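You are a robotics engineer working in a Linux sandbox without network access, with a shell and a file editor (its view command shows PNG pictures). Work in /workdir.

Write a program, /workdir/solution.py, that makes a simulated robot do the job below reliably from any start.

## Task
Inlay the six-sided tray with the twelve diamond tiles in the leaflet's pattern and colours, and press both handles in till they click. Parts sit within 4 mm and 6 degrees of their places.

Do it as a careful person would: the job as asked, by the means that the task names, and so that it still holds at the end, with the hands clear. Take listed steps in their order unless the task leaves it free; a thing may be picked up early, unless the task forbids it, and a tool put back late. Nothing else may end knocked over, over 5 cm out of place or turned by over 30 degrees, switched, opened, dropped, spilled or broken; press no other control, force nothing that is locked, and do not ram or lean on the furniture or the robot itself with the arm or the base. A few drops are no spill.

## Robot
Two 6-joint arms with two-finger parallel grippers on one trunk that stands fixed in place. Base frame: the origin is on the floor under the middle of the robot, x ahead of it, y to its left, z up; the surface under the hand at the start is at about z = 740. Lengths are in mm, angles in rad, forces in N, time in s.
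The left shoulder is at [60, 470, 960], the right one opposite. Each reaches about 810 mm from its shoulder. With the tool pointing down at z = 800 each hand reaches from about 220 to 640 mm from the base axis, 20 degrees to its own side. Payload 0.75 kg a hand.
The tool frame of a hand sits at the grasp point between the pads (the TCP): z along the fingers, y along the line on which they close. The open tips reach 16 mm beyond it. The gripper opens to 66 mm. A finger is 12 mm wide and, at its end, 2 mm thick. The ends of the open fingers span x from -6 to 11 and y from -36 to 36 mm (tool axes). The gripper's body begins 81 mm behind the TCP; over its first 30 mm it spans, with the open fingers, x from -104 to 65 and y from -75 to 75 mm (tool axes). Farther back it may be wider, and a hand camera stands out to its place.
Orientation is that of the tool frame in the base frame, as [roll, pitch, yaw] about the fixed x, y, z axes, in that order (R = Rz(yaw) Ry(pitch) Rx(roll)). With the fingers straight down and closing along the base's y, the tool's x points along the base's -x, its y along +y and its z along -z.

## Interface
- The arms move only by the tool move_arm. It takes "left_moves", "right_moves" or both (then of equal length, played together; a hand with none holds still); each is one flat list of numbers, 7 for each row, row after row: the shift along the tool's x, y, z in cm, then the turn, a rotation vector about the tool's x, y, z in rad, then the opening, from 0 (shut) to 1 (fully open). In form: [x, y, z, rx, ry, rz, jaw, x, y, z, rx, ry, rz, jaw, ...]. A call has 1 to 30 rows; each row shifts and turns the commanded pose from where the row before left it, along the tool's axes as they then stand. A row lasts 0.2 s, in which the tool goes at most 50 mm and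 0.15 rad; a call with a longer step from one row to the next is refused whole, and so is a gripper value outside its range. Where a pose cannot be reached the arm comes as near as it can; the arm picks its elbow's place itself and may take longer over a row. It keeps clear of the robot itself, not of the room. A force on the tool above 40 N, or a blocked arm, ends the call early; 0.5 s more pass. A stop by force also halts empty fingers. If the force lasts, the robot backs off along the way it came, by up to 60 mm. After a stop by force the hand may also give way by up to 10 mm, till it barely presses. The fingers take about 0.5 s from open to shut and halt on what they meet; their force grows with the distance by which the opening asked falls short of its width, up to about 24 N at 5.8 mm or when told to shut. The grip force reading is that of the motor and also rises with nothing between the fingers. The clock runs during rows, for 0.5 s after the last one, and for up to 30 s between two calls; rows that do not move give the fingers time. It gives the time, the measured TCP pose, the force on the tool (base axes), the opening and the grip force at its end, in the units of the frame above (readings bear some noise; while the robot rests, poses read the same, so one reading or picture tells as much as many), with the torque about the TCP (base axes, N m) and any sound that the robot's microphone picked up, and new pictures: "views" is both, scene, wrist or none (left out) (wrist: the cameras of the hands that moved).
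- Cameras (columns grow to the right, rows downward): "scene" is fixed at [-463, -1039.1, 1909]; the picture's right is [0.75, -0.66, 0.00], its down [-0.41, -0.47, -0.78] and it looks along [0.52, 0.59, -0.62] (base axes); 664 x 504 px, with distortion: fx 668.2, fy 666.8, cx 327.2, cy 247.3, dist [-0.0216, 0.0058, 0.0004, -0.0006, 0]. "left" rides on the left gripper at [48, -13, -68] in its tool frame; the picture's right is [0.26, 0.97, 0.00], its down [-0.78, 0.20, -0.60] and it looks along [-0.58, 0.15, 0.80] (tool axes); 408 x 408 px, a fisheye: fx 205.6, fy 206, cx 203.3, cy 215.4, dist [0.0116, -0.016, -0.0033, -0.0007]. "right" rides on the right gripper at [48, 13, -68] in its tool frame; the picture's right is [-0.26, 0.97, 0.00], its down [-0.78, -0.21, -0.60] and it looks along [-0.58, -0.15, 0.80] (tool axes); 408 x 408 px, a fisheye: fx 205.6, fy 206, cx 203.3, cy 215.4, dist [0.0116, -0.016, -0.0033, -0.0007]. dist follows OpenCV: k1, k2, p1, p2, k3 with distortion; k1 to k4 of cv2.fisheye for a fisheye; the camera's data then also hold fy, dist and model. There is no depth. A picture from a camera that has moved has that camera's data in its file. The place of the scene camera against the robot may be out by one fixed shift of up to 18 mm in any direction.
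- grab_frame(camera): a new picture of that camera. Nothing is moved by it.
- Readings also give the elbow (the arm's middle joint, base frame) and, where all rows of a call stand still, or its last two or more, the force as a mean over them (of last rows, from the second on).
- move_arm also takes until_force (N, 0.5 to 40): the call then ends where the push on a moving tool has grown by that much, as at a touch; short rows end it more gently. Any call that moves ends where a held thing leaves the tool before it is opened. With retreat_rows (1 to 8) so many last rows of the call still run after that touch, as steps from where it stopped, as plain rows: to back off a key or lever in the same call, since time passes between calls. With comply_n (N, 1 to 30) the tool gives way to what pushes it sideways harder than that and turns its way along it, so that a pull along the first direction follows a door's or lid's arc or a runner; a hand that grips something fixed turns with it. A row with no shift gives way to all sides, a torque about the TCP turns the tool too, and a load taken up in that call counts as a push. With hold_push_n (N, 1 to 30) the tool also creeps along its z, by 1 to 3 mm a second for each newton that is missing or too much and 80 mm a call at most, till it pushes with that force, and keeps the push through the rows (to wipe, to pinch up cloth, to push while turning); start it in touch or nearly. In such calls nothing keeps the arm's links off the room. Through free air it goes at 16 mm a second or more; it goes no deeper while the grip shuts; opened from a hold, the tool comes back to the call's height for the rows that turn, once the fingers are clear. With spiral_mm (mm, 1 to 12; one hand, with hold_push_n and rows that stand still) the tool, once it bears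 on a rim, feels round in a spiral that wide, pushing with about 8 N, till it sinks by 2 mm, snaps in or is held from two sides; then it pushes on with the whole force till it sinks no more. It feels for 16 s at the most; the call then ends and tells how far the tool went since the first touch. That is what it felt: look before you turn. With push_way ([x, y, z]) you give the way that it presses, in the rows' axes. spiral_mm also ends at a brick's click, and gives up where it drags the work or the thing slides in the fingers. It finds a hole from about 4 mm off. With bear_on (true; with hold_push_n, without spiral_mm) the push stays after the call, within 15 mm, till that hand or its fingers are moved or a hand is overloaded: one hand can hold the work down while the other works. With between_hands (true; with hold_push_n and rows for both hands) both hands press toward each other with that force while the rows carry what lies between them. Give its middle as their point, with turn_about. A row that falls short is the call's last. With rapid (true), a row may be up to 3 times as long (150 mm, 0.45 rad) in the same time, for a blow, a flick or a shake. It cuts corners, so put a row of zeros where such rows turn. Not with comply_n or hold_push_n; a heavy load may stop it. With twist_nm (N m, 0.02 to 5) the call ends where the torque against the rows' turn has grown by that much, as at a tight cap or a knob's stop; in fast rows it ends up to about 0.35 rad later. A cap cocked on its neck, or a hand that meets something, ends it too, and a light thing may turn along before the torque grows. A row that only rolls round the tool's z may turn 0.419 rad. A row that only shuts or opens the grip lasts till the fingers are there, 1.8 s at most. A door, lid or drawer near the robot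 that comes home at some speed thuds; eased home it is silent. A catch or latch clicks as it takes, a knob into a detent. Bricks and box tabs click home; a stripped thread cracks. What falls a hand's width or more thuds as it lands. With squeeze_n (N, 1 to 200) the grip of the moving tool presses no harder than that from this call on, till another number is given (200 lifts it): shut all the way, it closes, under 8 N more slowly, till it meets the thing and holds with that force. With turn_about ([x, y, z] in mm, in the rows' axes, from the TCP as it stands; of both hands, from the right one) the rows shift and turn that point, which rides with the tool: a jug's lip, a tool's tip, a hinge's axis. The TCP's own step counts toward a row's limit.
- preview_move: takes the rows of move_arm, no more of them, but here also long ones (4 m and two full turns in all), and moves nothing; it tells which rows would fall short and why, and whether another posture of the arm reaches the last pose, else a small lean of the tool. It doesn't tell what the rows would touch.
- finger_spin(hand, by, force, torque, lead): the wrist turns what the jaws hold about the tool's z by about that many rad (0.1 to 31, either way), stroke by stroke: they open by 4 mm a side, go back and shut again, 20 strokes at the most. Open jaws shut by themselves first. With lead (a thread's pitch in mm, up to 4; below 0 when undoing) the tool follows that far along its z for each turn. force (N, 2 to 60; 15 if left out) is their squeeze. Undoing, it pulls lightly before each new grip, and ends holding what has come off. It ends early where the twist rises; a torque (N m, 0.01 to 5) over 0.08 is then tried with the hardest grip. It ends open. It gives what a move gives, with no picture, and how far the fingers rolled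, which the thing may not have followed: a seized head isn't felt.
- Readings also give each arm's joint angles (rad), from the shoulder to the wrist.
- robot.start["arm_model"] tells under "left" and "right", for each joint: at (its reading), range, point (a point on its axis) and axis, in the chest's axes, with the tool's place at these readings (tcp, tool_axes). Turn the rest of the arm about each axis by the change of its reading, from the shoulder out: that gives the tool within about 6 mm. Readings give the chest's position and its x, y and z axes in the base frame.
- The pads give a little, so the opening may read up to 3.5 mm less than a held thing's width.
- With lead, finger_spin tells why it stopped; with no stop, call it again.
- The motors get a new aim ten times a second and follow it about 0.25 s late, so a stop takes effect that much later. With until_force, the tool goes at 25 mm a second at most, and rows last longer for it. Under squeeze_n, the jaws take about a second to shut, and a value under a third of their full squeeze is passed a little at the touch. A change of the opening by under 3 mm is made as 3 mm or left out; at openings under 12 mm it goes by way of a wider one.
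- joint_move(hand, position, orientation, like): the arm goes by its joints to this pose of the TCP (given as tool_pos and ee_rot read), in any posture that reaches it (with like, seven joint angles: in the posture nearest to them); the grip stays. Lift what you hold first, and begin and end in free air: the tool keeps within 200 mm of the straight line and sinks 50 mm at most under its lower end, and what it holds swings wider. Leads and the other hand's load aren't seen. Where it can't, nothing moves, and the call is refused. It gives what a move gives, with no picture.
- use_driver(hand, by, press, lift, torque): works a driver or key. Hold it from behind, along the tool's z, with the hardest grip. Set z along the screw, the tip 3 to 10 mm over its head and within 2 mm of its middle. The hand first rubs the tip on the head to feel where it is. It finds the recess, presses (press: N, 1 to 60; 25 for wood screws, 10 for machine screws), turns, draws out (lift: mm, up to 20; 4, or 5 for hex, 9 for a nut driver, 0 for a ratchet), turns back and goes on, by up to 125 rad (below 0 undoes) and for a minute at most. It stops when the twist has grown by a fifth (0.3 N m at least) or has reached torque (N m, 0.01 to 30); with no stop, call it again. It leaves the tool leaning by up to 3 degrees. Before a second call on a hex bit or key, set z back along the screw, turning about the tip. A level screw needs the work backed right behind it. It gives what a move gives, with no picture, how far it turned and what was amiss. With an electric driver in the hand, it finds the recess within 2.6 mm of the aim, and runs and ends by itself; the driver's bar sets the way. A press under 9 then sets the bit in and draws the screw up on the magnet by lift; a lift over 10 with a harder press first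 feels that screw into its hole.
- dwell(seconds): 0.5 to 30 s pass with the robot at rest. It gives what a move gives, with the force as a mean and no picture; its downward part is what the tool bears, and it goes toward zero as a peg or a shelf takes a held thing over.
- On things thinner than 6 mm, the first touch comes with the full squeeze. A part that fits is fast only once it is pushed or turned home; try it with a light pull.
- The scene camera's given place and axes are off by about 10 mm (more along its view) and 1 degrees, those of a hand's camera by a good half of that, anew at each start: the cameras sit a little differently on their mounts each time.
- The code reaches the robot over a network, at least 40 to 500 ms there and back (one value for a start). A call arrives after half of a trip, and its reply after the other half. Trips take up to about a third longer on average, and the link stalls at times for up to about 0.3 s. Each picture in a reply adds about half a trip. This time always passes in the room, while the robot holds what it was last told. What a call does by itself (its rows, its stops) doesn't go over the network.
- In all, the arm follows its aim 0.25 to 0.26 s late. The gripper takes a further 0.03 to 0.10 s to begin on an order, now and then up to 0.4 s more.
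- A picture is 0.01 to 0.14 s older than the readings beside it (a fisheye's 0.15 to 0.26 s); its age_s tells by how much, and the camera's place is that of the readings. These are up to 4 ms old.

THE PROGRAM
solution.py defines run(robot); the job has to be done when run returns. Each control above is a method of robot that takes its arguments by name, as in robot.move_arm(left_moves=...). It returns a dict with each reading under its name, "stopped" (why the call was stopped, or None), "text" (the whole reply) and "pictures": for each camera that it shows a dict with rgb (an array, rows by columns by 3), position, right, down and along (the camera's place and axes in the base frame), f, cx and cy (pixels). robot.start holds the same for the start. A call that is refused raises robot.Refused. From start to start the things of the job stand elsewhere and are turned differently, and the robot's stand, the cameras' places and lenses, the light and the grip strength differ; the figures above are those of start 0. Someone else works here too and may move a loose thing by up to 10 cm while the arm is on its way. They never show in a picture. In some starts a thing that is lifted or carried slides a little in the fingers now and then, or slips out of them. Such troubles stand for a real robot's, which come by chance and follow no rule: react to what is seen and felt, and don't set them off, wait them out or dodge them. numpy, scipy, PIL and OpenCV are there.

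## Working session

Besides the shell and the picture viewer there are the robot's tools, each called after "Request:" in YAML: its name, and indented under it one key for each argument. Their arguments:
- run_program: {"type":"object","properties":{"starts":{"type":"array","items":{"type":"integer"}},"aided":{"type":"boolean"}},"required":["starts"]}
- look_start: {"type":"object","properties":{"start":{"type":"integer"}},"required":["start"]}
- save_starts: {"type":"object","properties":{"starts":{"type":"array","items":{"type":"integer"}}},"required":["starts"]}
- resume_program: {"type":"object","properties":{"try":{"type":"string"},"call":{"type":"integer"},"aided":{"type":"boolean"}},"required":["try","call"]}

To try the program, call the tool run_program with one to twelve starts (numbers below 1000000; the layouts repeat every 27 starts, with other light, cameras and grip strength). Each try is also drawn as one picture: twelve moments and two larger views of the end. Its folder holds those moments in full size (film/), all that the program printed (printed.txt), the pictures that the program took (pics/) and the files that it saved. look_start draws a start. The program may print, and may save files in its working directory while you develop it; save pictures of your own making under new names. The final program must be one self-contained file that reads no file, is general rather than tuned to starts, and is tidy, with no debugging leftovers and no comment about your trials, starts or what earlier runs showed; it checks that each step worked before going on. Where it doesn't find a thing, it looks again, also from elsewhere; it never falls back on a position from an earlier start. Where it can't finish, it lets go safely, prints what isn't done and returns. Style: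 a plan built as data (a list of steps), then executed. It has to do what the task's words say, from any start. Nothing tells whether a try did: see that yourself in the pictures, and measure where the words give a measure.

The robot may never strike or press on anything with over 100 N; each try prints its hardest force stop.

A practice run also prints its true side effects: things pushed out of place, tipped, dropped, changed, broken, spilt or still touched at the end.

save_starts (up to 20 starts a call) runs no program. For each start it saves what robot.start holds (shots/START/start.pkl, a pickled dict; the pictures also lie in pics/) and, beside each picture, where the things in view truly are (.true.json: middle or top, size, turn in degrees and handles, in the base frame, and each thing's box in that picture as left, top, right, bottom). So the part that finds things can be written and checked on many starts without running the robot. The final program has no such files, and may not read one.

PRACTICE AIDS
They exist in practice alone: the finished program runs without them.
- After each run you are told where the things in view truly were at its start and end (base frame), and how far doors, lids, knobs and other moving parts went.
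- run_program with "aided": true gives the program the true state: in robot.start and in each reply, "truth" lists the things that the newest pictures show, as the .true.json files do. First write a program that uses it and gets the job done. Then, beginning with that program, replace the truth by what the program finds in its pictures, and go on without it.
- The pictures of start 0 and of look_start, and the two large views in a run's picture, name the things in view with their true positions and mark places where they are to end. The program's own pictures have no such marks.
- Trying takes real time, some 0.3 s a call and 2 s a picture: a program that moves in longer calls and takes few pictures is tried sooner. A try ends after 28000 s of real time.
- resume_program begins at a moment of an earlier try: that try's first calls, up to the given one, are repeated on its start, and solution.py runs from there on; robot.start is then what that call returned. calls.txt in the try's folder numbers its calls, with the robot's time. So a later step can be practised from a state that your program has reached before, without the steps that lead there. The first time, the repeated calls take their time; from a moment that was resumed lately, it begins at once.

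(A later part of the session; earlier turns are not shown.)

```bash
cd /workdir && cat build.sh; cat src/e_arm.py src/g_bench.py
```

```text
#!/bin/sh
cd /workdir; cat src/*.py > core.py

# ---------------------------------------------------------------- driving the arms

JOINT_SIGN = {"left": np.array([-1, 1, 1, -1, 1, -1]), "right": np.ones(6)}
CAMERA_MOUNT = {"left": pose((43.5, -12.65, -68.0), rot((-0.5448, -0.4189, 1.2639))),
                "right": pose((43.5, 12.6, -67.5), rot((-0.4491, -0.5835, 1.7592)))}
# A joint rests off its command by its sag under load, and trails it by its friction.
JOINT_SAG = np.array([0, 22, 9, 0, 1.5, 0]) / 1000
JOINT_TRAIL = np.array([4.5, 12, 6, 2, 2.5, 4]) / 1000
JOINT_GIVE = np.array([14, 3.5, 5, 12.5, 11, 30]) / 1e6             # rad for each N mm
JOINT_SLACK = np.array([0.6, 0.8, 1.2, 1.5, 1.5, 3.0]) / 1000       # misses too small to chase
LAG_DOUBT = np.r_[np.array([2, 10, 8, 2, 3, 2]) / 1000, 0.4 * JOINT_TRAIL]      # of the sag and of the trail
SCATTER = np.r_[[0.5] * 3, [0.005] * 3]                             # each move ends so far off its command

# The errors of an arm's readings: of its joints, of the hand on the wrist, of the shoulder's
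# place, and a remainder at the hand that holds only near the present posture.
JOINTS, HAND, BASE, LOCAL = (slice(k, k + 6) for k in range(0, 24, 6))
ERROR_SIZE = np.r_[np.array([1.5, 0.8, 0.8, 3, 2, 2]) * DEG, [1.5] * 3, [0.6 * DEG] * 3,
                   [4] * 3, [1.2 * DEG] * 3, [0.9] * 3, [0.3 * DEG] * 3]
TRAY_GUESS = np.array([520.0, 25.0, BOARD_TOP])
FINGERTIP_OFFSET = np.array([3.8, 0, -0.5, 0, 0, 0])


class Trouble(Exception):
    """A step did not work out."""


class Arm:
    """One arm, steered by its joints so that their friction can be allowed for."""

    def __init__(self, rig, hand, first):
        self.rig, self.hand, self.side = rig, hand, SIDE[hand]
        self.part = slice(first, first + len(ERROR_SIZE))
        self.mount, self.tint = CAMERA_MOUNT[hand], None
        self.lag, self.lag_doubt, self.way = np.r_[JOINT_SAG, JOINT_TRAIL], np.diag(LAG_DOUBT ** 2), np.zeros(6)
        self.load, self.grip = None, None           # what the hand holds, and how
        self.jaw, self.q = JAW_OPEN, self.read_joints()
        self.shunned = []                           # poses at which the present step has met trouble
        self.lose_track()

    def reading(self, name):
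        return self.rig.now[f"{self.hand}_{name}"]

    def read_joints(self):
        """The joint readings, sharpened by the reading of the tool's pose."""
        q = np.array(self.reading("joint angles"))[[0, 1, 3, 4, 5, 6]] * JOINT_SIGN[self.hand]
        read = pose(self.reading("tool_pos"), Rotation.from_euler("xyz", self.reading("ee_rot")).as_matrix())
        scale = 1 / np.r_[[0.25] * 3, [0.0007] * 3]
        J, miss = jacobian(self.hand, q) * scale[:, None], offset(read, forward(self.hand, q)) * scale
        return q + np.linalg.solve(J.T @ J + np.eye(6) / 0.0005 ** 2, J.T @ miss)

    def note_readings(self):
        q = self.read_joints()
        self.rig.fade(slice(self.part.start + LOCAL.start, self.part.stop), ERROR_SIZE[LOCAL],
                      math.exp(-np.linalg.norm(q - self.q) / 0.6))
        self.q = q

    def errors(self):
        """The joints' errors, and those of the base and the hand as transforms."""
        x, at = self.rig.state[self.part], pose(shoulder(self.hand))
        return x[JOINTS], nudged(at, x[BASE]) @ inv(at), nudged(np.eye(4), x[HAND] + x[LOCAL] + FINGERTIP_OFFSET)

    def tool(self, q=None):
        """Where the hand truly is at these joint readings."""
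        joints, base, hand = self.errors()
        return base @ forward(self.hand, (self.q if q is None else q) + joints) @ hand

    def solver(self):
        """A function that gives the joint readings at which the hand truly has a pose."""
        joints, base, hand = self.errors()
        base, hand = inv(base), inv(hand)
        return lambda T: inverse(self.hand, base @ T @ hand, 0.19) - joints

    def reaches(self, poses):
        return joint_room(self.solver()(np.array(poses))) >= -0.01

    def within_reach(self, T):
        """The pose, drawn toward the shoulder as far as the arm's length calls for."""
        inward = unit((shoulder(self.hand) - T[:3, 3]) * [1, 1, 0])
        poses = [shifted(T, distance * inward) for distance in range(0, 61, 3)]
        return poses[self.reaches(poses).argmax()]

    def error_effect(self, point):
        """The nudge about a point that each of the arm's errors gives to what the hand carries."""
        def about(centre, axes):
            return np.block([[axes, np.cross(axes.T, point - centre).T], [np.zeros((3, 3)), axes]])
        T = self.tool()
        at_hand = about(T[:3, 3], T[:3, :3])
        return np.hstack([jacobian(self.hand, self.q, point), at_hand, about(shoulder(self.hand), np.eye(3)), at_hand])

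    def lose_track(self):
        """After a stop the commanded pose can only be guessed."""
        self.command, self.effort, self.synced = forward(self.hand, self.q), np.zeros(6), False

    def sync(self, T):
        """Goes to a pose in free air by a call that makes the commanded pose known."""
        q = self.solver()(T) - self.lag[:6]
        if joint_room(q) < -0.01:
            raise Trouble(f"a pose is beyond the {self.hand} arm's reach")
        self.command, self.effort = forward(self.hand, q), np.zeros(6)
        self.rig.call("joint_move", hand=self.hand, position=self.command[:3, 3].tolist(),
                      orientation=Rotation.from_matrix(self.command[:3, :3]).as_euler("xyz").tolist(),
                      like=np.insert(q * JOINT_SIGN[self.hand], 2, 0).tolist())
        self.synced = not self.rig.now["stopped"]

    def path_between(self, origin, goal, pace):
        """Postures, one a row, that ease the hand to the goal with its height changing evenly."""
        start, end = forward(self.hand, origin), forward(self.hand, goal)
        length = max(np.linalg.norm(end[:3, 3] - start[:3, 3]), 330 * np.abs(goal - origin).max())
        count, path = math.ceil(1.5 * length / pace) + 1, []
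        for t in np.arange(1, count + 1) / count:
            t = t * t * (3 - 2 * t)
            q = origin + t * (goal - origin)
            T = forward(self.hand, q)
            T[2, 3] = start[2, 3] + t * (end[2, 3] - start[2, 3])
            level = inverse(self.hand, T)
            path.append(level if np.abs(level - q).max() < 0.35 else q)
        return path

    def rows_to(self, end):
        """The rows that take the commanded pose to this one, in the steps that the robot accepts."""
        shift, turn = apart(end, self.command)
        rows, count = [], math.ceil(max(shift / 48, turn * DEG / 0.145, 1))
        for left in range(count, 0, -1):
            step = inv(self.command) @ end
            shift, turn = (step[:3, 3] / left).round(1), (rotvec(step[:3, :3]) / left).round(4)
            rows.append([*(shift / 10), *turn, self.jaw / JAW_OPEN])
            self.command = self.command @ pose(shift, rot(turn))
        return rows

    def rows_along(self, path, effort):
        """The rows that lead the joints through these postures, each pushed by its lag and a growing effort."""
        rows, last, self.way = [], self.q.copy(), np.zeros(6)
        for q, self.effort in zip(path, np.linspace(self.effort, effort, len(path) + 1)[1:]):
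            turning = np.abs(q - last) > JOINT_SLACK
            self.way[turning] = np.sign(q - last)[turning]
            last[turning] = q[turning]
            rows += self.rows_to(forward(self.hand, q - self.lag[:6] + self.way * self.lag[6:] + self.effort))
        return rows

    def still_row(self):
        return [0, 0, 0, 0, 0, 0, self.jaw / JAW_OPEN]

    def learn_lag(self, moved):
        """Takes up how far off their commands the joints just driven came to rest."""
        self.lag_doubt += np.diag(LAG_DOUBT ** 2 * min(0.01 + moved, 1.0) * np.repeat([1, 0.3], 6))
        miss, driven = self.q - inverse(self.hand, self.command), self.way != 0
        scatter = np.linalg.solve(jacobian(self.hand, self.q), np.diag(SCATTER))
        noise = scatter @ scatter.T
        noise = (noise + np.diag(0.3 * noise.diagonal() + 1e-6))[driven][:, driven]
        H = np.c_[np.eye(6), -np.diag(self.way)][driven]
        if np.isfinite(miss).all():
            gain = self.lag_doubt @ H.T @ np.linalg.inv(H @ self.lag_doubt @ H.T + noise)
            self.lag += gain @ (miss[driven] - H @ self.lag)
            self.lag_doubt -= gain @ H @ self.lag_doubt
            self.lag[6:] = np.clip(self.lag[6:], 0.3 * JOINT_TRAIL, 1.8 * JOINT_TRAIL)

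    def rows_for(self, T, pace, via=(), push=(0, 0, 0)):
        """The rows that take the hand to a true pose, where its fingertips are to bring the force push to bear."""
        if not self.reaches([*via, T]).all():
            raise Trouble(f"a pose is beyond the {self.hand} arm's reach")
        postures = [self.q, *self.solver()(np.array([*via, T]))]
        path = [q for origin, goal in zip(postures, postures[1:]) for q in self.path_between(origin, goal, pace)]
        tips = apply(forward(self.hand, path[-1]), TIP * UP)
        return self.rows_along(path, JOINT_GIVE * (np.asarray(push) @ jacobian(self.hand, path[-1], tips)[:3]))

    def go(self, T, pace=30.0, free=True, via=(), push=(0, 0, 0)):
        """Moves the hand to a true pose and tells by what nudge it misses it. Lags are learnt from free moves."""
        origin = self.q
        self.rig.play({self: self.rows_for(T, pace, via, push)})
        if free:
            self.learn_lag(np.linalg.norm(self.q - origin))
        return offset(T, self.tool())

    def shun(self):
        self.shunned.append(self.tool())

    def troubles_near(self, poses):
        """How many of the shunned poses each of these is like."""
        return sum((np.linalg.norm(poses[..., :2, 3] - T[:2, 3], axis=-1) < 45)
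                   & ((poses[..., :3, :3] * T[:3, :3]).sum((-1, -2)) > 1 + 2 * math.cos(12 * DEG))
                   for T in self.shunned)

    def open(self, width=JAW_OPEN):
        """Has the empty fingers open to this width with the next move."""
        if self.load:
            raise Trouble(f"the {self.hand} hand is not free")
        self.jaw = width

    def set_jaw(self, width):
        self.jaw = float(np.clip(width, 0, JAW_OPEN))
        self.rig.play({self: [self.still_row()]})
        return self.reading("width")

    def look(self):
        """A new picture from the hand's camera, without the parts that the hand takes up."""
        picture = self.rig.play({self: []}, views="wrist")["pictures"].get(self.hand)
        view = View(picture or self.rig.robot.grab_frame(camera=self.hand)["pictures"][self.hand])
        view.arm, view.q, view.width = self, self.q.copy(), self.reading("width")
        self.frame(view)
        return view

    def frame(self, view):
        """Gives a view its pose by what is now known of the arm."""
        view.T = self.tool(view.q) @ self.mount
        self.frame_mask(view)

    def frame_mask(self, view):
        view.usable = view.lit.copy()
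        view.usable[345:] = 0
        for part in both_fingers(FINGER_END, view.width) + both_fingers(FINGER_ROOT, view.width):
            view.cover(part, self.mount)


class Rig:
    """The robot, with a running estimate of its errors and of the tray's place (x, y, yaw)."""

    def __init__(self, robot):
        self.robot, self.now, self.clicks = robot, robot.start, 0
        self.start_afresh()
        self.arms = [Arm(self, hand, 3 + k * len(ERROR_SIZE)) for k, hand in enumerate(HANDS)]

    def start_afresh(self):
        sizes = np.r_[np.zeros(3), ERROR_SIZE, ERROR_SIZE]
        self.state, self.doubt = np.zeros(len(sizes)), np.diag(sizes ** 2)
        self.state[:2] = TRAY_GUESS[:2]

    def fade(self, part, sizes, keep):
        self.state[part] *= keep
        self.doubt[part, :] *= keep
        self.doubt[:, part] *= keep
        self.doubt[part, part] += np.diag((1 - keep ** 2) * sizes ** 2)

    def call(self, name, **arguments):
        try:
            self.now = getattr(self.robot, name)(**arguments)
        except self.robot.Refused as refusal:
            raise Trouble(f"a move was refused: {refusal}")
        self.clicks += any(line.startswith("heard") and ("snap" in line or "click" in line)
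                           for line in self.now["text"].lower().splitlines())
        for arm in self.arms:
            arm.note_readings()
        return self.now

    def play(self, rows, **options):
        """Plays the rows of one arm or both, and a still one; a stop leaves the commanded poses unknown."""
        count = max(map(len, rows.values())) + 1
        rows = {arm: own + [arm.still_row()] * (count - len(own)) for arm, own in rows.items()}
        for first in range(0, count, 30):
            moves = {f"{arm.hand}_moves": np.ravel(own[first:first + 30]).tolist() for arm, own in rows.items()}
            if self.call("move_arm", **moves, **options)["stopped"]:
                for arm in self.arms:
                    arm.lose_track()
                raise Trouble(f"a move was stopped: {self.now['stopped']}")
        return self.now

    @property
    def tray(self):
        x, y, yaw = self.state[:3]
        return flat_pose(x, y, BOARD_TOP, yaw)

    def unsettle_tray(self, shift, turn):
        self.doubt[:3, :3] += np.diag(np.array([shift, shift, turn * DEG]) ** 2)

    def sighting(self, view):
        """How the tray's pose as a view gives it follows from the state, and how doubtful it is."""
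        J = np.zeros((6, len(self.state)))
        J[[0, 1, 5], [0, 1, 2]] = 1
        J[:, view.arm.part] = -view.arm.error_effect(self.tray[:3, 3])
        return J, J @ self.doubt @ J.T + np.linalg.inv(spread(0.15, 0.05))

    def learn_from(self, view, fit):
        """Takes up a fit of the tray that was made with the doubt that sighting gave."""
        J, doubt = self.sighting(view)
        gain = self.doubt @ J.T @ np.linalg.inv(doubt)
        self.state += gain @ offset(fit.T, self.tray)
        self.doubt -= gain @ (doubt - np.linalg.inv(fit.info)) @ gain.T
        view.arm.frame(view)

    def learn_level(self, view, fit, level):
        """Takes up a fit of a thing if its height and tilt suit this pose of one that lies flat."""
        J = np.zeros((3, len(self.state)))
        J[:, view.arm.part] = -view.arm.error_effect(fit.T[:3, 3])[2:5]
        miss = offset(fit.T, level)[2:5]
        doubt = J @ self.doubt @ J.T + (np.linalg.inv(fit.info) + np.linalg.inv(spread(0.5, 0.3)))[2:5, 2:5]
        if miss @ np.linalg.solve(doubt, miss) > 16:
            return False
        gain, seen = self.doubt @ J.T @ np.linalg.inv(doubt), inv(view.T) @ fit.T
        self.state += gain @ miss
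        self.doubt -= gain @ doubt @ gain.T
        view.arm.frame(view)
        fit.T = view.T @ seen
        return True



# ---------------------------------------------------------------- the work place

LEAST_ROOM = 0.08                   # joint room that a planned pose has to leave
# Points of the board's left half (and, mirrored, of its right half) to look at, and from how far.
< truncated lines 303-346 >
...ce it is walled in."""
        for slot in SLOTS:
            if (self.scheme[lie_of(slot)] == tile.stuff and self.at_home(slot) in (None, tile)
                    and np.less(apart(twin_near(tile.kept, slot_pose(slot)), slot_pose(slot)), (shift, turn)).all()
                    and (is_outer(slot) or all(self.at_home(other) for other in neighbours_of(slot)[:2]))):
                return slot
        return None

    def tiles_in_tray(self):
        """The tiles in the tray, the outermost first."""
        tiles = [thing for thing in self.lying() if isinstance(thing, Tile) and thing.in_tray]
        return sorted(tiles, key=lambda tile: -np.linalg.norm(tile.kept[:2, 3]))

    def note_homes(self):
        """A tile that lies flat on the tray's floor, about in a slot, belongs there."""
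        for tile in self.tiles_in_tray():
            tile.home = self.slot_near(tile, 15, 20) if on_floor(tile.kept) else None

    def burdens(self, thing):
        """The things that lie on this one."""
        points = apply(thing.T, thing.POINTS)
        return [other for other in self.lying(thing) if np.linalg.norm(other.place - thing.place) < 110
                and other.place[2] > thing.place[2] + 2
                and (Relief(other.faces()).height(points) > thing.place[2] + 6).sum() > 3]

    def arm_near(self, place):
        return min(self.arms, key=lambda arm: np.linalg.norm(place - shoulder(arm.hand)))

    # ---- getting about

    def park_pose(self, arm):
        return pose((340, 470 * arm.side, 980), tool_axes(0, 0))

    def park(self, arm):
        if apart(arm.tool(), self.park_pose(arm))[0] > 60:
            self.travel(arm, self.park_pose(arm))

    def travel(self, arm, goal):
        """Takes a hand to a pose in free air by the lowest way that is clear; the other hand gives room."""
        other, = [a for a in self.arms if a is not arm]
        if not arm.synced:
            arm.sync(arm.within_reach(raised(arm.tool(), 40)))
        if np.linalg.norm(goal[:2, 3] - other.tool()[:2, 3]) < 420 and apart(goal, self.park_pose(arm))[0] > 1:
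            self.park(other)
        relief, parts, start = self.relief(), hand_parts(max(arm.jaw, arm.reading("width"))), arm.tool()
        if arm.load:
            parts.append((apply(inv(arm.grip), arm.load.POINTS), 10, np.max(arm.load.RADII)))
        parts, solve = [(points, 10, below) for points, _, below in parts], arm.solver()
        for level in (0, 830, 860, 900, 950, 1000):
            first, last = (raised(T, max(0, level - T[2, 3])) for T in (start, goal))
            if not arm.reaches([first, last]).all():
                continue
            way = np.array([arm.tool(q) for q in arm.path_between(solve(first), solve(last), 15)])
            if relief.clearance(way, parts).min() > 8:
                break
        else:
            first, last = self.park_pose(arm), arm.within_reach(raised(goal, 30))
            arm.go(arm.within_reach(raised(start, 30)), 20)
        for T in [T for T, end in ((first, start), (last, goal)) if apart(T, end)[0] > 1] + [goal]:
            arm.go(T, 40)

    def viewpoint(self, arm, point, distance, aside=0.0, heading=None, leans=(0, 10, 20, 30, 38)):
        """A pose from which the hand's camera sees a point from about this far, clear of the fingers."""
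        solve, relief = arm.solver(), self.relief()
        radial = math.atan2(*(point - shoulder(arm.hand))[1::-1])
        axes = [tool_axes(radial if heading is None else heading, lean * DEG) for lean in leans]
        poses = [pose(point - R @ (arm.mount[:3, 3] + farther * distance * unit([-0.2, aside, 1])), R)
                 for farther in (1, 1.25, 1.6, 2) for R in axes]
        for T in sorted(poses, key=arm.troubles_near):
            if joint_room(solve(T)) > LEAST_ROOM and relief.clearance(T[None], hand_parts(JAW_OPEN))[0] > 20:
                return T
        raise Trouble("there is no place to look from")

    # ---- looking

    def look(self, arm):
        """A picture, from which the grip on a held thing and the arm's errors are brought up to date."""
        view = arm.look()
        if arm.load:
            self.check_grip(view)
            self.mask(view)
        view.has_tray = self.calibrate(view)
        self.mask(view)
        return view

    def look_at(self, arm, point, distance, **manner):
        arm.open()
        self.travel(arm, self.viewpoint(arm, point, distance, **manner))
        return self.look(arm)

    def mask(self, view):
        arm = view.arm
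        if arm.load:
            arm.load.T = arm.tool() @ inv(arm.grip)
            for part in arm.load.parts():
                view.cover(part)

    def calibrate(self, view, guesses=(), least_share=0.62):
        """Learns from the tray, if the view shows enough of it, where the hand is against it."""
        tray = self.rig.tray
        solids = self.solids_near(tray[:3, 3], 200) + [placed(TILE_HALO, tile.T) for tile in self.tiles_in_tray()]
        if np.linalg.norm(view.T[:3, 3] - tray[:3, 3]) > 450:
            return False
        if len(shown_edges(view, moved_edges(TRAY_EDGES, tray), solids)) < 50:
            return False
        fit = fit_tray(self.rig, view, solids, guesses)
        if fit.share < least_share or fit.met < 40:
            return False
        self.rig.learn_from(view, fit)
        return True

    def check_grip(self, view):
        """Measures how the held thing lies in the fingers."""
        arm = view.arm
        thing, tool = arm.load, arm.tool()
        if arm.reading("width") < min(grip.width for grip in thing.GRIPS) - 5:
            raise Trouble(f"the {thing} has slipped out of the fingers")
        expected, rng = tool @ inv(arm.grip), np.random.default_rng(0)
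        solids = self.hiding(thing, expected[:3, 3])

        def credible(fit):
            return thing.trusts(fit) or fit.share > 0.6 and np.less(apart(fit.T, expected), (2.5, 4)).all()

        def rank(fit):
            slip = np.dot(apart(fit.T, expected), (1.2, 0.4))
            return credible(fit), fit.merit + thing.COLOUR_WEIGHT * thing.match([view], fit.T[None])[0] - min(slip, 12)

        def fits_from(starts):
            return [thing.fit([view], T, spread((3, 1.5, 3), 6, tool), solids=solids) for T in starts]
        fit = thing.fit([view], expected, spread((4, 1, 3), (6, 6, 3), tool), (8, 5, 3, 2, 2), solids)
        for wide in (0.6, 1.5):
            if thing.trusts(fit) and fit.share > thing.SURE_SHARE:
                break
            sizes = wide * np.array(thing.SLIP)
            guess, _ = search(lambda poses: thing.match([view], tool @ poses), [inv(arm.grip)], sizes, 400, 12)
            about_grip = scattered(np.array([inv(arm.grip)] * 24), 0.7 * sizes, rng)
            about_guess = scattered(np.array([guess] * 16), sizes * np.repeat([0.3, 0.7], 3), rng)
            fits = fits_from(tool @ np.vstack([[guess], about_grip, about_guess]))
            fits += fits_from(f.T for f in sorted(fits, key=rank)[-6:])
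            fit = max(fit, *fits, key=rank)
        if not credible(fit):
            raise Trouble(f"the {thing} cannot be made out in the fingers")
        arm.grip = inv(fit.T) @ tool

    def find_tray(self, arm):
        """Looks at the tray from close by, wherever it may have got to."""
        arm.open()
        for distance, heading in ((230, -60), (260, -35), (300, -15)):
            self.travel(arm, self.viewpoint(arm, apply(self.rig.tray, [0, 40 * arm.side, 15]), distance,
                                            heading=heading * arm.side * DEG))
            view = arm.look()
            T, _ = spot_tray(view, self.rig.tray[:3, 3], (120, 120))
            if self.calibrate(view, [T], 0.75):
                return
            self.rig.unsettle_tray(10, 2)
        raise Trouble("the tray was not found")

    def find_tray_again(self):
        self.rig.unsettle_tray(10, 2)
        self.find_tray(self.arms[0])

    def get_ready(self):
        """Measures the cameras and the arms, finds the tray and reads the leaflet."""
        rig, spots = self.rig, []
        rig.start_afresh()
        for arm in sorted(self.arms, key=lambda arm: -abs(arm.tool()[1, 3])):
            arm.sync(self.park_pose(arm))
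        outlook = {arm: pose((430, 150 * arm.side, 1000), tool_axes(-30 * arm.side * DEG, 10 * DEG))
                   for arm in self.arms}
        for arm in self.arms:
            views = [arm.look()]
            for T in (shifted(outlook[arm], (-20, 130 * arm.side, 0)), outlook[arm]):
                self.travel(arm, T)
                views.append(arm.look())
            if fit_mount(arm, views).share < 0.6:
                raise Trouble(f"the {arm.hand} hand's fingers cannot be made out")
            arm.tint = board_tint(views)
            spots.append(spot_tray(views[-1], TRAY_GUESS, (220, 270)))
        T, _ = max(spots, key=lambda spot: spot[1])
        rig.state[:3] = [T[0, 3], T[1, 3], wrap(yaw_of(T), math.pi)]
        rig.unsettle_tray(20, 3)
        views = []
        for arm in self.arms[::-1]:
            self.find_tray(arm)
            self.travel(arm, outlook[arm])
            views.append(self.look(arm))
        self.leaflet, self.scheme, rating = read_leaflet(views, self.board)
        if rating < 0.15:
            raise Trouble("the leaflet could not be read")

    # ---- finding the loose things

    def locate(self, thing, views, place):
        """The best fit, in the first view, of a thing that lies somewhere near a place."""
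        best, solids = None, self.hiding(thing, place)
        for T in thing.guesses(views, place, self.relief(thing)):
            fit = thing.fit(views[:1], T, spread(3, 4), solids=solids)
            best = fit if best is None or fit.merit > best.merit else best
            if thing.trusts(best) and best.share > 0.93:
                break
        return best

    def accept(self, thing, view, fit):
        """Gives a thing its fitted pose; one that lies flat on the board also tells how the hand stands."""
        T = fit.T = twin_near(fit.T, thing.T)
        for lying in twins(thing.LYING):
            level = flat_pose(T[0, 3], T[1, 3], BOARD_TOP, yaw_of(T @ inv(lying))) @ lying
            if (apart(level, T)[1] < 5 and (self.relief(thing).height(apply(level, thing.POINTS), 2) == BOARD_TOP).all()
                    and self.rig.learn_level(view, fit, level)):
                break
        thing.T = fit.T
        self.note_homes()

    def refind(self, thing, view):
        """Fits a thing near its known pose; tells whether it was there."""
        fit = thing.refit(view, self.hiding(thing, thing.place))
        there = thing.trusts(fit) and thing.shows(view, fit.T)
        if there:
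            self.accept(thing, view, fit)
        return there

    def places_of(self, thing, views, centre, half):
        """Where the views show a thing's stuff that belongs to no other known thing."""
        others = [other for other in self.lying(thing)
                  if other.stuff == thing.stuff or isinstance(thing, Tile) and other.home is None]
        for view in views:
            view.arm.frame_mask(view)
            view.cover(hull_points(np.vstack(leaflet_faces(self.leaflet)), 7))
            for part in [part for other in others for part in other.parts()]:
                view.cover(part, grow=2)
        places = seeds(views, thing.stuff, np.r_[centre[:2], BOARD_TOP + 10], half, *thing.SEEDS)
        for view in views:
            view.arm.frame_mask(view)
        return places

    def is_new(self, thing, T):
        """Whether a thing found at this pose is not just another, known one."""
        return all(type(other) is not type(thing) or apart(T, other.T)[0] > 8 for other in self.lying(thing))

    def study(self, thing, place, earlier=()):
        """Looks closely from two sides at a place; tells whether the thing was found about there."""
        arm = self.arm_near(place)
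        views = [self.look_at(arm, place, 175, aside=aside) for aside in (0.45, -0.45)][::-1]
        for seed in self.places_of(thing, views, place, (130, 130))[:3]:
            near = best_views(views, seed, 2)
            fit = self.locate(thing, near + best_views(earlier, seed, 2), seed)
            if fit and thing.trusts(fit) and self.is_new(thing, fit.T):
                thing.T = fit.T
                if near[0] is views[0]:
                    self.accept(thing, near[0], fit)
                return True
        return False

    def find_again(self, thing):
        if not self.study(thing, thing.place):
            raise Trouble(f"a {thing} has gone from its place")

    def survey(self):
        """Finds every loose thing afresh, and looks from further places while one is missing."""
        self.things = [thing for thing in self.things if thing.home is not None]
        wanted = [Tile(self.rig, colour, self.board) for colour in COLOURS for _ in range(4)]
        wanted += [Handle(self.rig, "brass", self.board) for _ in range(2)]
        for thing in self.things:
            wanted.remove(next(other for other in wanted if other.stuff == thing.stuff))
        views = []
        for outlooks in (FAR_OUTLOOKS, NEAR_OUTLOOKS):
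            for arm in self.arms:
                views += [self.look_at(arm, apply(self.board, [x, y * arm.side, 5]), distance, heading=0.0)
                          for x, y, distance in outlooks]
            for closely in (False, True):
                tried = []
                for thing in list(wanted):
                    if (closely or isinstance(thing, Tile)) and self.seek(thing, views, closely, tried):
                        self.things.append(thing)
                        self.note_homes()
                        wanted.remove(thing)
            if not wanted:
                return
        raise Trouble("not found: " + ", ".join(map(str, wanted)))

    def seek(self, thing, views, closely, tried):
        """Finds one more thing of a kind: a flat tile in the survey's views, others by a closer look."""
        for place in self.places_of(thing, views, self.board[:3, 3], (270, 530)):
            if any(stuff == thing.stuff and np.linalg.norm(place - p) < 30 for stuff, p in tried):
                continue
            if closely and self.study(thing, place, views):
                return True
            near = best_views(views, place, 2)
            if not closely and near:
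                T = next(thing.guesses(near, place, self.relief()))
                fit = thing.fit(near[:1], T, spread((4, 4, 2), (1, 1, 6)), solids=self.solids_near(place, 130))
                inside = np.abs(apply(inv(self.board), fit.T[:3, 3]))[:2] < np.array(BOARD_HALF) - 10
                if fit.met >= 50 and fit.share > 0.88 and inside.all() and self.is_new(thing, fit.T):
                    thing.T = flat_pose(*fit.T[:2, 3], T[2, 3], yaw_of(fit.T))
                    return True
            tried.append((thing.stuff, place))
        return False
```

```bash
cd /workdir && cat src/i_job.py
```

```text
# ---------------------------------------------------------------- the work

NEAR_ENOUGH, BEST_PLACE = 512.0, 475.0          # for the tray's middle, if the hands are to reach all of it
SEATED, SEATING_FORCE = 0.9, 2.5                # how far outward of its slot's middle a tile bears on its neighbours
DRAGGING_FORCE, HAULING_FORCE = 4.0, np.array([16.0, 4.0, 5.0])
LEAST_SLACK = 0.7                               # on each side of a tile that is to go into its slot


class Job(Bench):
    """The skills of the job. Each step first sees whether it is needed, so it can be done over."""

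    first_place = None

    # ---- taking up and putting down

    def pick(self, carry):
        """Takes up a thing; tells False if it lay otherwise than the carry was planned for."""
        thing, arm, grip, planned = carry.thing, carry.arm, carry.grip, carry.thing.T

        def in_reach():
            return arm.reaches([backed(thing.T @ grip.T, height) for height in (0, 22)]).all()
        arm.open()
        self.travel(arm, backed(planned @ grip.T, 65))
        if not self.refind(thing, self.look(arm)):
            arm.shun()
            self.find_again(thing)
            return False
        if np.greater(apart(thing.T, planned), (8, 7)).any() or not in_reach():
            return False
        arm.open(grip.opening)
        arm.go(backed(thing.T @ grip.T, 22), 20)
        seen = thing.T
        if not self.refind(thing, self.look(arm)) or np.greater(apart(thing.T, seen), (6, 7)).any():
            thing.T = seen
            return self.give_up(arm)
        if not in_reach():
            return self.give_up(arm)
        arm.go(backed(thing.T @ grip.T, 8), 10)
        T, relief = thing.T @ grip.T, self.relief(thing)
        miss = arm.go(raised(T, max(0, 0.5 - relief.clearance(T[None], hand_parts(grip.opening))[0])), 6, free=False)
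        if miss[2] < -4.5:
            return self.give_up(arm)
        if isinstance(thing, Handle) and relief.clearance(T[None], hand_parts(grip.opening))[0] < 2:
            arm.set_jaw(grip.width + 4)
            arm.go(raised(T, -2.5), 3, free=False)
        width = arm.set_jaw(0)
        if not grip.width - 5 < width < grip.width + 3:
            arm.set_jaw(max(grip.opening, width + 6))
            return self.give_up(arm)
        arm.load, arm.grip, thing.home = thing, inv(thing.T) @ arm.tool(), None
        arm.go(arm.within_reach(raised(arm.tool(), 45)), 12, via=[raised(arm.tool(), 12)])
        return True

    def give_up(self, arm):
        arm.shun()
        self.back_off(arm)
        return False

    def back_off(self, arm, distance=45):
        arm.go(arm.within_reach(backed(arm.tool(), distance)), 15)

    def let_go(self, arm):
        """Opens the hand. Fingers that are wedged in beside the thing first draw it up till they are free."""
        width, T = arm.reading("width"), arm.tool()
        for height in (0, 3, 6, 9):
            if height:
                arm.set_jaw(0)
                arm.go(raised(T, height), 3, free=False)
            arm.load.T = arm.tool() @ inv(arm.grip)
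            if arm.set_jaw(width + 9) > width + 4:
                break
        arm.load = None

    def put_down(self, arm, goal=None, margin=0.0):
        """Lays the held thing on the bare board, if possible so that it can go on to the goal from there."""
        thing, width = arm.load, arm.reading("width")
        holds = [(0.0, arm, Grip(arm.grip, width, width + 9, 0.0))]
        carry = Ways(self, thing, goal).relay(holds) or Ways(self, thing).relay(holds)
        if carry is None:
            raise Trouble(f"there is no room to put the {thing} down")
        T = raised(carry.goal @ arm.grip, margin)
        self.travel(arm, raised(T, 35))
        arm.go(raised(T, 8), 12)
        arm.go(T, 6, free=False)
        self.let_go(arm)
        self.back_off(arm)
        if abs(carry.goal[2, 2] - thing.LYING[2, 2]) > 0.05:
            self.find_again(thing)

    def shift(self, carry, goal=None):
        """Moves a thing to a better spot on the board; tells whether it could be taken up."""
        if not self.pick(carry):
            return False
        self.look(carry.arm)
        self.put_down(carry.arm, goal)
        return True

    def clear_away(self, things):
        """Moves one of the things to a free spot; tells whether any can be moved."""
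        carry = cheapest(Ways(self, thing).relay() for thing in things)
        if carry and self.shift(carry):
            carry.thing.moves += 1
        return carry is not None

    def drag(self, thing):
        """Draws a thing nearer that cannot be taken where it lies; tells whether there is a way to."""
        plan = best_drag(self, thing)
        if plan is None:
            return False
        (arm, T, shift), planned = plan, thing.place
        arm.open()
        self.travel(arm, backed(T, 60))
        self.refind(thing, self.look(arm))
        T = shifted(T, (thing.place - planned) * [1, 1, 0])
        arm.set_jaw(0)
        for height in (25, 10):
            arm.go(raised(T, height), 10)
        for goal in (T, shifted(T, shift)):
            arm.go(goal, 4, free=False, push=-DRAGGING_FORCE * UP)
        arm.go(raised(shifted(T, shift), 50), 10, free=False)
        self.find_again(thing)
        return True

    def fetch(self, stuff, goal):
        """Gets a loose thing into a hand that can bring it to the goal, by way of the board if need be."""
        for _ in range(12):
            loose = [thing for thing in self.things if thing.home is None]
            things = [thing for thing in loose if thing.stuff == stuff]
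            in_the_way = [thing for thing in loose if thing.in_tray or apart(thing.T, goal)[0] < 45]
            if self.clear_away([thing for thing in in_the_way if thing not in things]):
                continue
            ways = [Ways(self, thing, goal) for thing in [thing for thing in things if thing in in_the_way] or things]
            carry = cheapest(way.direct() for way in ways)
            relay = None if carry else cheapest(way.relay() for way in ways)
            crowd = [other for other in loose
                     if any(0 < np.linalg.norm(other.place - way.thing.place) < 110 for way in ways)]
            if carry and self.pick(carry):
                return carry
            if relay:
                self.shift(relay, goal)
            elif not (carry or self.clear_away(crowd) or any(self.drag(way.thing) for way in ways)):
                raise Trouble(f"no {stuff} part can be brought to its place")
        raise Trouble(f"no {stuff} part could be taken up")

    def empty_hands(self):
        for arm in self.arms:
            if arm.load and arm.reading("width") < 3:
                arm.load = None
            if not arm.load and arm.jaw == 0:
                arm.set_jaw(arm.reading("width") + 9)
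            if arm.tool()[2, 3] < 840:
                self.back_off(arm) if arm.synced else arm.sync(arm.within_reach(backed(arm.tool(), 45)))
            if arm.load:
                self.put_down(arm, margin=4.0)

    def stand_clear(self):
        self.empty_hands()
        for arm in self.arms:
            arm.open()
            self.park(arm)

    # ---- the board

    def line_up(self, choices, opening):
        """Lets both hands down, each to the easiest of its choice of poses in the tray's frame."""
        goals = {}
        for arm in self.arms:
            goals[arm] = inv(self.rig.tray) @ easiest([arm], self.rig.tray @ np.array(choices(arm.side)))[1]
            lug = apply(self.rig.tray, [0, 130 * arm.side, RIM_TOP])
            self.look_at(arm, lug, 170, heading=0.0, aside=-0.6 * arm.side)
        for arm, local in goals.items():
            arm.open(opening)
            arm.go(raised(self.rig.tray @ local, 45), 25)
            self.look(arm)
            for height in (24, 14):
                arm.go(raised(self.rig.tray @ local, height), 10)
            if arm.go(self.rig.tray @ local, 6, free=False)[2] < -5:
                raise Trouble("a hand has come down on something")

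    def haul(self, way, distance):
        """Moves both hands along a straight way with as much force as that takes."""
        starts, forces, gone = [arm.tool() for arm in self.arms], np.zeros((2, 3)), np.zeros(2)
        for _ in range(10 + int(distance / 5)):
            goals = [shifted(start, min(gone.min() + 10, distance) * way) for start in starts]
            self.rig.play({arm: arm.rows_for(goal, 4, push=force)
                           for arm, goal, force in zip(self.arms, goals, forces)})
            misses = np.array([offset(goal, arm.tool())[:3] for arm, goal in zip(self.arms, goals)])
            forces = np.clip(forces + 0.3 * (misses - 2 * way), -HAULING_FORCE, HAULING_FORCE)
            before = gone
            gone = np.array([offset(arm.tool(), start)[:3] @ way for arm, start in zip(self.arms, starts)])
            self.rig.state[:2] += (gone - before).min() * way[:2]
            if gone.min() > distance - 4 or np.abs(misses).max() > 18:
                break
        self.rig.play({arm: arm.rows_for(arm.tool(), 4) for arm in self.arms})

    def draw_board(self):
        """Draws the board nearer by the tray's lugs if the tray's far side is out of reach."""
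        self.first_place = self.rig.tray[:3, 3] if self.first_place is None else self.first_place
        if self.rig.tray[0, 3] < NEAR_ENOUGH:
            return
        for _ in range(8):
            if not self.clear_away([thing for thing in self.things if thing.in_tray or thing.on_table()]):
                break
        self.line_up(lug_grips, 56)
        if max(abs(arm.set_jaw(0) - (LUG_OUT - RIM_IN)) for arm in self.arms) > 4.5:
            raise Trouble("the tray's lugs were missed")
        self.haul(-AHEAD, self.rig.tray[0, 3] - BEST_PLACE)
        self.empty_hands()
        self.find_tray_again()
        self.survey()
        if self.rig.tray[0, 3] > NEAR_ENOUGH:
            raise Trouble("the board has not come near enough")

    def return_board(self):
        """Pushes the board back by the near ends of the tray's lugs."""
        if self.first_place is None or self.first_place[0] - self.rig.tray[0, 3] < 25:
            return
        self.line_up(lug_pushes, 0)
        self.haul(AHEAD, self.first_place[0] - self.rig.tray[0, 3] + STANDOFF + 6)
        for arm in self.arms:
            arm.go(shifted(arm.tool(), (-12, 0, 45)), 15, via=[shifted(arm.tool(), (-12, 0, 5))])
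        self.find_tray_again()
        if self.first_place[0] - self.rig.tray[0, 3] > 25:
            raise Trouble("the board has not gone back far enough")

    # ---- the tiles

    def lay_tile(self, slot):
        """Has a tile of the leaflet's colour lie well in this slot; an inner one needs its outer neighbours first."""
        for other in () if is_outer(slot) else neighbours_of(slot)[:2]:
            if not self.at_home(other):
                self.lay_tile(other)
        self.tidy_tray()
        if not self.at_home(slot):
            self.make_room(slot)
            self.set_tile(slot)
            self.tidy_tray()
        if not self.at_home(slot):
            raise Trouble("the tile does not lie flat in its slot")

    def laid(self, *without):
        """The poses, in the tray, of the tiles that lie in their slots."""
        return [thing.kept for thing in self.lying(*without) if thing.home in SLOTS]

    def entry(self, slot):
        return easiest_entry(slot, self.laid())

    def set_tile(self, slot):
        """Lowers a tile into its slot where it has most room, and pushes it outward against its neighbours."""
        rig = self.rig
        carry = self.fetch(self.scheme[lie_of(slot)], raised(rig.tray @ slot_pose(slot), 8))
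        arm, tile, turned = carry.arm, carry.thing, inv(rig.tray) @ carry.goal
        entry, _ = self.entry(slot)

        def hand_at(local, height):
            return raised(rig.tray @ twin_near(local, turned), height) @ arm.grip

        def lowest():
            return -apply(arm.grip, np.vstack(both_fingers(FINGER_END, TILE_WIDTH)))[:, 2].min()

        def sunk():
            return TILE_LEVEL + TILE_THICK - (inv(rig.tray) @ arm.tool() @ inv(arm.grip))[2, 3]

        def seat(miss):
            """Tells False if the tile rides up instead."""
            for turn in (0, 30, -30) if is_outer(slot) else (0, 0):
                way = (rig.tray[:3, :3] @ rot_z((slot + turn) * DEG))[:, 0]
                height = lowest() + 0.5 + np.clip(0.6 * miss[2], -1.5, 5)
                miss = arm.go(hand_at(slot_pose(slot, SEATED), height), 3, free=False, push=SEATING_FORCE * way)
                if sunk() < 1.2 or miss[:3] @ way < -4.5:
                    return False
            arm.go(arm.tool(), free=False)
            return True
        self.travel(arm, hand_at(entry, 50))
        self.sight_tray(arm)
        arm.go(hand_at(entry, 24), 10)
        rode_up = False
        for attempt in range(8):
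            aim = shifted(entry, 0.35 * (attempt // 2) * rot_z(2.4 * attempt)[0])
            self.look(arm)
            arm.go(hand_at(aim, 16), 6)
            miss = arm.go(hand_at(aim, lowest() - 0.5), 4, free=False)
            self.look(arm)
            if sunk() > max(2.0, 0.5 * (TILE_THICK - lowest())):
                if rode_up or seat(miss):
                    break
                rode_up = True
            arm.go(hand_at(entry, 24), 8, free=False, via=[raised(arm.tool(), 4)])
        else:
            raise Trouble("the tile does not go into its slot")
        self.let_go(arm)
        tile.T = rig.tray @ twin_near(entry if rode_up else slot_pose(slot, SEATED), turned)
        self.look_over(arm, tile)

    def look_over(self, arm, tile):
        """Takes the hand up from a tile in the tray and sees how that and its neighbours now lie."""
        self.back_off(arm, 50)
        arm.set_jaw(JAW_OPEN)
        view = self.sight_tray(arm)
        for other in self.lying(tile):
            if other.home in SLOTS and np.linalg.norm(other.place - tile.place) < 70:
                self.refind(other, view)
        if not self.refind(tile, view) or room_about(tile.kept, self.laid(tile))[0] < -3.5:
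            tile.home = None
            self.find_again(tile)
            self.note_homes()

    def sight_tray(self, arm):
        """A look that shows the tray, from where the hand is or else from a little way off."""
        here = arm.tool()
        inward = unit((self.rig.tray - here)[:3, 3] * [1, 1, 0])
        for aside in (None, 45, -45):
            if aside:
                arm.go(shifted(here, aside * inward + 25 * UP), 20)
            view = self.look(arm)
            if view.has_tray:
                return view
        raise Trouble("the tray cannot be made out")

    def shove(self, tile, slot, way=None):
        """Pushes a tile toward its slot's outer end with the shut fingers, by the side that suits best."""
        def lack():
            return (self.rig.tray @ slot_pose(slot, SEATED))[:3, 3] - tile.place
        shove = best_shove(self, tile, lack() * [1, 1, 0] if way is None else way)
        if shove is None or tile.shoves >= 8:
            return
        arm, T, way = shove
        tile.shoves += 1
        beside = inv(tile.T) @ T
        arm.open()
        self.travel(arm, backed(T, 55))
        if not self.refind(tile, self.look(arm)):
            raise Trouble(f"a {tile} does not lie as it did")
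        arm.set_jaw(0)
        T = tile.T @ beside
        for height in (22, 12):
            arm.go(raised(T, height), 10)
        if arm.go(T, 6, free=False)[2] > -4:
            T = shifted(T, (lack() @ way + STANDOFF) * way)
            arm.go(T, 2, free=False)
            arm.go(T, 2, free=False, push=SEATING_FORCE * way)
            arm.go(shifted(arm.tool(), -3 * way), 3, free=False)
        self.look_over(arm, tile)

    def tidy_tray(self):
        """Pushes the tiles that are nearly in their slots right into them."""
        for tile in self.tiles_in_tray():
            for _ in range(4):
                slot = self.slot_near(tile, 25, 30)
                if slot is None or is_inlaid(tile) or tile.home is None and Ways(self, tile).relay():
                    break
                self.shove(tile, slot)

    def make_room(self, slot):
        """Pushes the neighbours of a slot that is too narrow away from it, the worst first."""
        def outward(tile):
            normals = at_height(side_normals(outline_of(tile.kept)), 0)
            return normals[np.argmax(normals @ (tile.kept - slot_pose(slot))[:3, 3])]
        tiles = [self.at_home(other) for other in neighbours_of(slot) if self.at_home(other)]
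        for tile in sorted(tiles, key=lambda tile: outward(tile) @ (tile.kept - slot_pose(tile.home))[:3, 3]):
            if self.entry(slot)[1] < LEAST_SLACK and tile.home is not None:
                self.shove(tile, tile.home, self.rig.tray[:3, :3] @ outward(tile))

    def review_inlay(self):
        """Looks over the tiles in the tray, closely at any that seem amiss, and seeks afresh those that have gone."""
        doubtful, gone = [tile for tile in self.tiles_in_tray() if not self.burdens(tile)], []
        for arm, heading in itertools.product(self.arms, (-45, 0)):
            if doubtful:
                middle = apply(self.rig.tray, [-15, 15 * arm.side, RIM_TOP])
                view = self.look_at(arm, middle, 165, heading=heading * arm.side * DEG)
                doubtful = [tile for tile in doubtful
                            if not (view.has_tray and self.refind(tile, view) and is_inlaid(tile))]
        for tile in doubtful:
            arm = self.arm_near(tile.place)
            arm.open()
            self.travel(arm, self.viewpoint(arm, tile.place, 140))
            if not self.refind(tile, self.sight_tray(arm)):
                gone.append(tile)
        for tile in gone:
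            tile.home = None
        if gone:
            self.survey()

    def check_inlay(self):
        """Looks over the whole pattern and makes good what is amiss."""
        self.review_inlay()
        for slot in SLOTS:
            self.lay_tile(slot)
        if not all(is_inlaid(self.at_home(slot)) for slot in SLOTS):
            raise Trouble("a tile lies askew")

    # ---- the handles

    def fit_handle(self, hand):
        """Stands a handle in the lug on this hand's side and presses it in till it clicks."""
        if self.at_home(hand):
            return
        side = SIDE[hand]
        handle = next((thing for thing in self.things if isinstance(thing, Handle) and self.stands(thing, side)), None)
        if handle is None:
            carry = self.fetch("brass", raised(self.rig.tray @ lug_pose(side), 4))
            self.start_peg(carry, side)
            handle = carry.thing
        for _ in range(4):
            pegs = self.pegs_of(handle, side)
            if pegs[:, 2].max() < -4:
                self.press_home(side)
                handle.T, handle.home = self.rig.tray @ lug_pose(side), hand
                return
            free = pegs[:, 2].argmax()
            self.sweep_peg(side, PEG_TIPS[free, 0], pegs[free, 1])
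        raise Trouble("the handle's second peg does not drop into its hole")

    def stands(self, handle, side):
        """Whether a handle is upright on a lug, with both its pegs in or near their holes."""
        seat = twin_near(self.rig.tray @ lug_pose(side), handle.T)
        astray = apply(handle.T, PEG_TIPS) - apply(seat, PEG_TIPS)
        return handle.T[2, 2] > 0.9 and np.linalg.norm(astray[:, :2], axis=1).max() < 12

    def start_peg(self, carry, side):
        """Strokes the held handle's visible peg over its hole till it sinks in, and leaves the handle standing."""
        arm, rig = carry.arm, self.rig
        seat, end = twin_near(lug_pose(side), inv(rig.tray) @ carry.goal), np.sign(carry.grip.T[0, 0])
        tip, hole = PEG_TIPS[int(end > 0)], apply(seat, [end * HOLE_X, 0, -COLLAR_DEPTH])
        outward = unit((hole - apply(inv(rig.tray), shoulder(arm.hand))) * [1, 1, 0])

        def aim(along, across, height):
            at = hole + along * outward + across * np.cross(UP, outward) + height * UP
            T = rig.tray @ pose(at, seat[:3, :3] @ rot_y(end * 4 * DEG)) @ pose(-tip) @ arm.grip
            if self.relief().clearance(T[None], hand_parts(20))[0] < height - 1:
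                raise Trouble("the handle has turned too far in the fingers")
            return T
        self.travel(arm, raised(carry.goal @ carry.grip.T, 40))
        self.sight_tray(arm)
        for height in (22, 12):
            arm.go(aim(-2, 0, height), 10)
            self.look(arm)
        for across in (0, 0, 0, 0.8, -0.8, 0, 1.5, -1.5, 0, 0.8, -0.8, 0):
            arm.go(aim(-2.5, across, 7), 10)
            arm.go(aim(-2.5, across, 3), 5)
            arm.go(aim(2, across, -6), 1.5, free=False, via=[aim(-2.5, across, -4)])
            view = self.look(arm)
            eye, at = apply(inv(rig.tray), [view.T[:3, 3], apply(arm.load.T, tip)]) - hole
            to_surface = (eye - at) * at[2] / (at[2] - eye[2])
            if at[2] < -2.8 and np.linalg.norm(at[:2]) < 4:
                arm.go(aim(0, 0, -8), 2, free=False)
                self.let_go(arm)
                arm.go(raised(arm.tool() @ pose((0, 0, -40)), 45), 10, via=[arm.tool() @ pose((0, 0, -25))])
                return
            arm.grip = inv(shifted(arm.load.T, rig.tray[:3, :3] @ to_surface)) @ arm.tool()
            arm.go(raised(arm.tool(), 6), 5, free=False)
        raise Trouble("the handle's peg does not find its hole")

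    def pegs_of(self, handle, side):
        """Looks from two sides at a handle on its lug: where its pegs' tips are against their holes."""
        arm, place, views = self.arms[side < 0], apply(self.rig.tray @ lug_pose(side), -12 * UP), []
        arm.open()
        for manner in (dict(heading=-side * 80 * DEG, leans=(38, 30, 20)),
                       dict(heading=-side * 20 * DEG, aside=0.3 * side)):
            self.travel(arm, self.viewpoint(arm, place, 135, **manner))
            views.append(self.sight_tray(arm))
        seat = self.rig.tray @ lug_pose(side)
        starts = [seat, twin_near(handle.T, seat)]
        starts += [seat @ pose(tip, rot_z(yaw * DEG) @ rot_y(np.sign(tip[0]) * 7 * DEG)) @ pose(-tip)
                   for tip in PEG_TIPS for yaw in (-8, -3, 3, 8)]
        solids = self.hiding(handle, place)
        fit = max((handle.fit(views, T, spread(2, 4), solids=solids) for T in starts), key=lambda f: f.merit)
        handle.T = fit.T
        if not (handle.trusts(fit) and self.stands(handle, side)):
            raise Trouble("the handle does not stand on its lug")
        return apply(inv(seat) @ fit.T, PEG_TIPS) - PEG_TIPS * [1, 1, 0] + COLLAR_DEPTH * UP

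    def sweep_peg(self, side, x, astray):
        """Shoves the free leg of a standing handle sideways over its hole, into which it drops by its weight."""
        tray, over_hole = self.rig.tray, np.array([x, side * HOLE_Y, LUG_TOP + 5])
        arm, T = easiest([self.arms[side < 0]], [
            tray @ grip_pose(rot_x(-side * tilt * DEG) @ tool_axes(0, lean * DEG), over_hole, -UP, 0)
            for lean in range(0, 31, 5) for tilt in (0, 6)])
        over_leg, across = shifted(T, astray * tray[:3, 1]), math.copysign(1, astray) * tray[:3, 1]
        arm.open(36)
        self.travel(arm, raised(over_leg, 55))
        self.look(arm)
        arm.go(shifted(over_leg, 2 * across), 10, via=[raised(over_leg, 20)])
        arm.set_jaw(2 * COLLAR_RADIUS + 4)
        arm.go(shifted(T, 4 * across), 1.2, free=False, via=[shifted(T, -5.5 * across)])
        arm.set_jaw(36)
        arm.go(raised(T, 55), 15)

    def press_home(self, side):
        """Bears ever harder on the middle of a handle's bar with the shut fingers till a click is heard."""
        seat = self.rig.tray @ lug_pose(side)
        arm, T = easiest([self.arms[side < 0]], [
            seat @ grip_pose(rot_y(-lean * DEG) @ tool_axes(-side * math.pi / 2, 0), BAR_RADIUS * UP, -UP, 0)
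            for lean in range(0, 31, 5)])
        arm.open()
        self.travel(arm, raised(T, 50))
        self.look(arm)
        arm.set_jaw(0)
        arm.go(raised(T, 6), 6, via=[raised(T, 20)])
        clicks = self.rig.clicks
        for force in (0, 7, 13, 18, 21, 24, 27, 29, 31, 33, 35):
            miss = arm.go(T, 2, free=False, push=-force * UP)
            if self.rig.clicks > clicks or np.linalg.norm(miss[:3]) > 6 or arm.reading("wrist_force")[2] > 36:
                break
        arm.go(raised(T, 50), 12, free=False, via=[raised(T, 5)])
        if self.rig.clicks == clicks:
            raise Trouble("the handle has not clicked")


def is_inlaid(tile):
    """Whether a tile lies flat in its slot, with something to spare of what the task allows."""
    if tile is None or tile.home is None:
        return False
    miss = offset(twin_near(tile.kept, slot_pose(tile.home)), slot_pose(tile.home))
    return np.linalg.norm(miss[:2]) < 3.4 and abs(miss[2]) < 2.8 and np.linalg.norm(miss[3:]) < 5 * DEG


# ---------------------------------------------------------------- the plan

Step = namedtuple("Step", "name skill arguments vital")
PLAN = [Step("find the tray and read the leaflet", "get_ready", (), True),
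        Step("find the tiles and the handles", "survey", (), False),
        Step("bring the tray within reach", "draw_board", (), False),
        *[Step(f"lay the tile at {slot} degrees", "lay_tile", (slot,), False) for slot in SLOTS],
        Step("see that all the tiles lie in their places", "check_inlay", (), False),
        *[Step(f"press the {hand} handle in", "fit_handle", (hand,), False) for hand in HANDS],
        Step("see that the tiles still lie in their places", "check_inlay", (), False),
        Step("put the board back", "return_board", (), False),
        Step("take the hands clear", "stand_clear", (), False)]
RECOVERY = [Step("empty the hands", "empty_hands", (), True),
            Step("find the tray again", "find_tray_again", (), False),
            Step("find the loose things again", "survey", (), False),
            Step("look over the laid tiles", "review_inlay", (), False)]
ATTEMPTS = 9


def works(job, step):
    try:
        getattr(job, step.skill)(*step.arguments)
    except (Trouble, ArithmeticError, ValueError, cv2.error) as trouble:        # a bad picture can break a fit
        print(f"{step.name}: {trouble}")
        for arm in job.arms:
            arm.shun()
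        return False
    return True


def carry_out(job, step):
    """Tries a step till it has worked, and recovers from each setback; tells whether it did."""
    for arm in job.arms:
        arm.shunned.clear()
    for _ in range(ATTEMPTS):
        if works(job, step):
            return True
        for remedy in RECOVERY[:1] if step.vital else RECOVERY:
            any(works(job, remedy) for _ in range(3 if remedy.vital else 1))
    return False


def run(robot):
    job, undone = Job(robot), []
    for number, step in enumerate(PLAN):
        if not carry_out(job, step):
            undone += PLAN[number:] if step.vital else [step]
            if step.vital:
                break
        elif step.skill == "check_inlay":
            undone = [earlier for earlier in undone if earlier.skill not in ("lay_tile", "check_inlay")]
    print("Not done: " + "; ".join(step.name for step in undone) if undone else "Done.")
```

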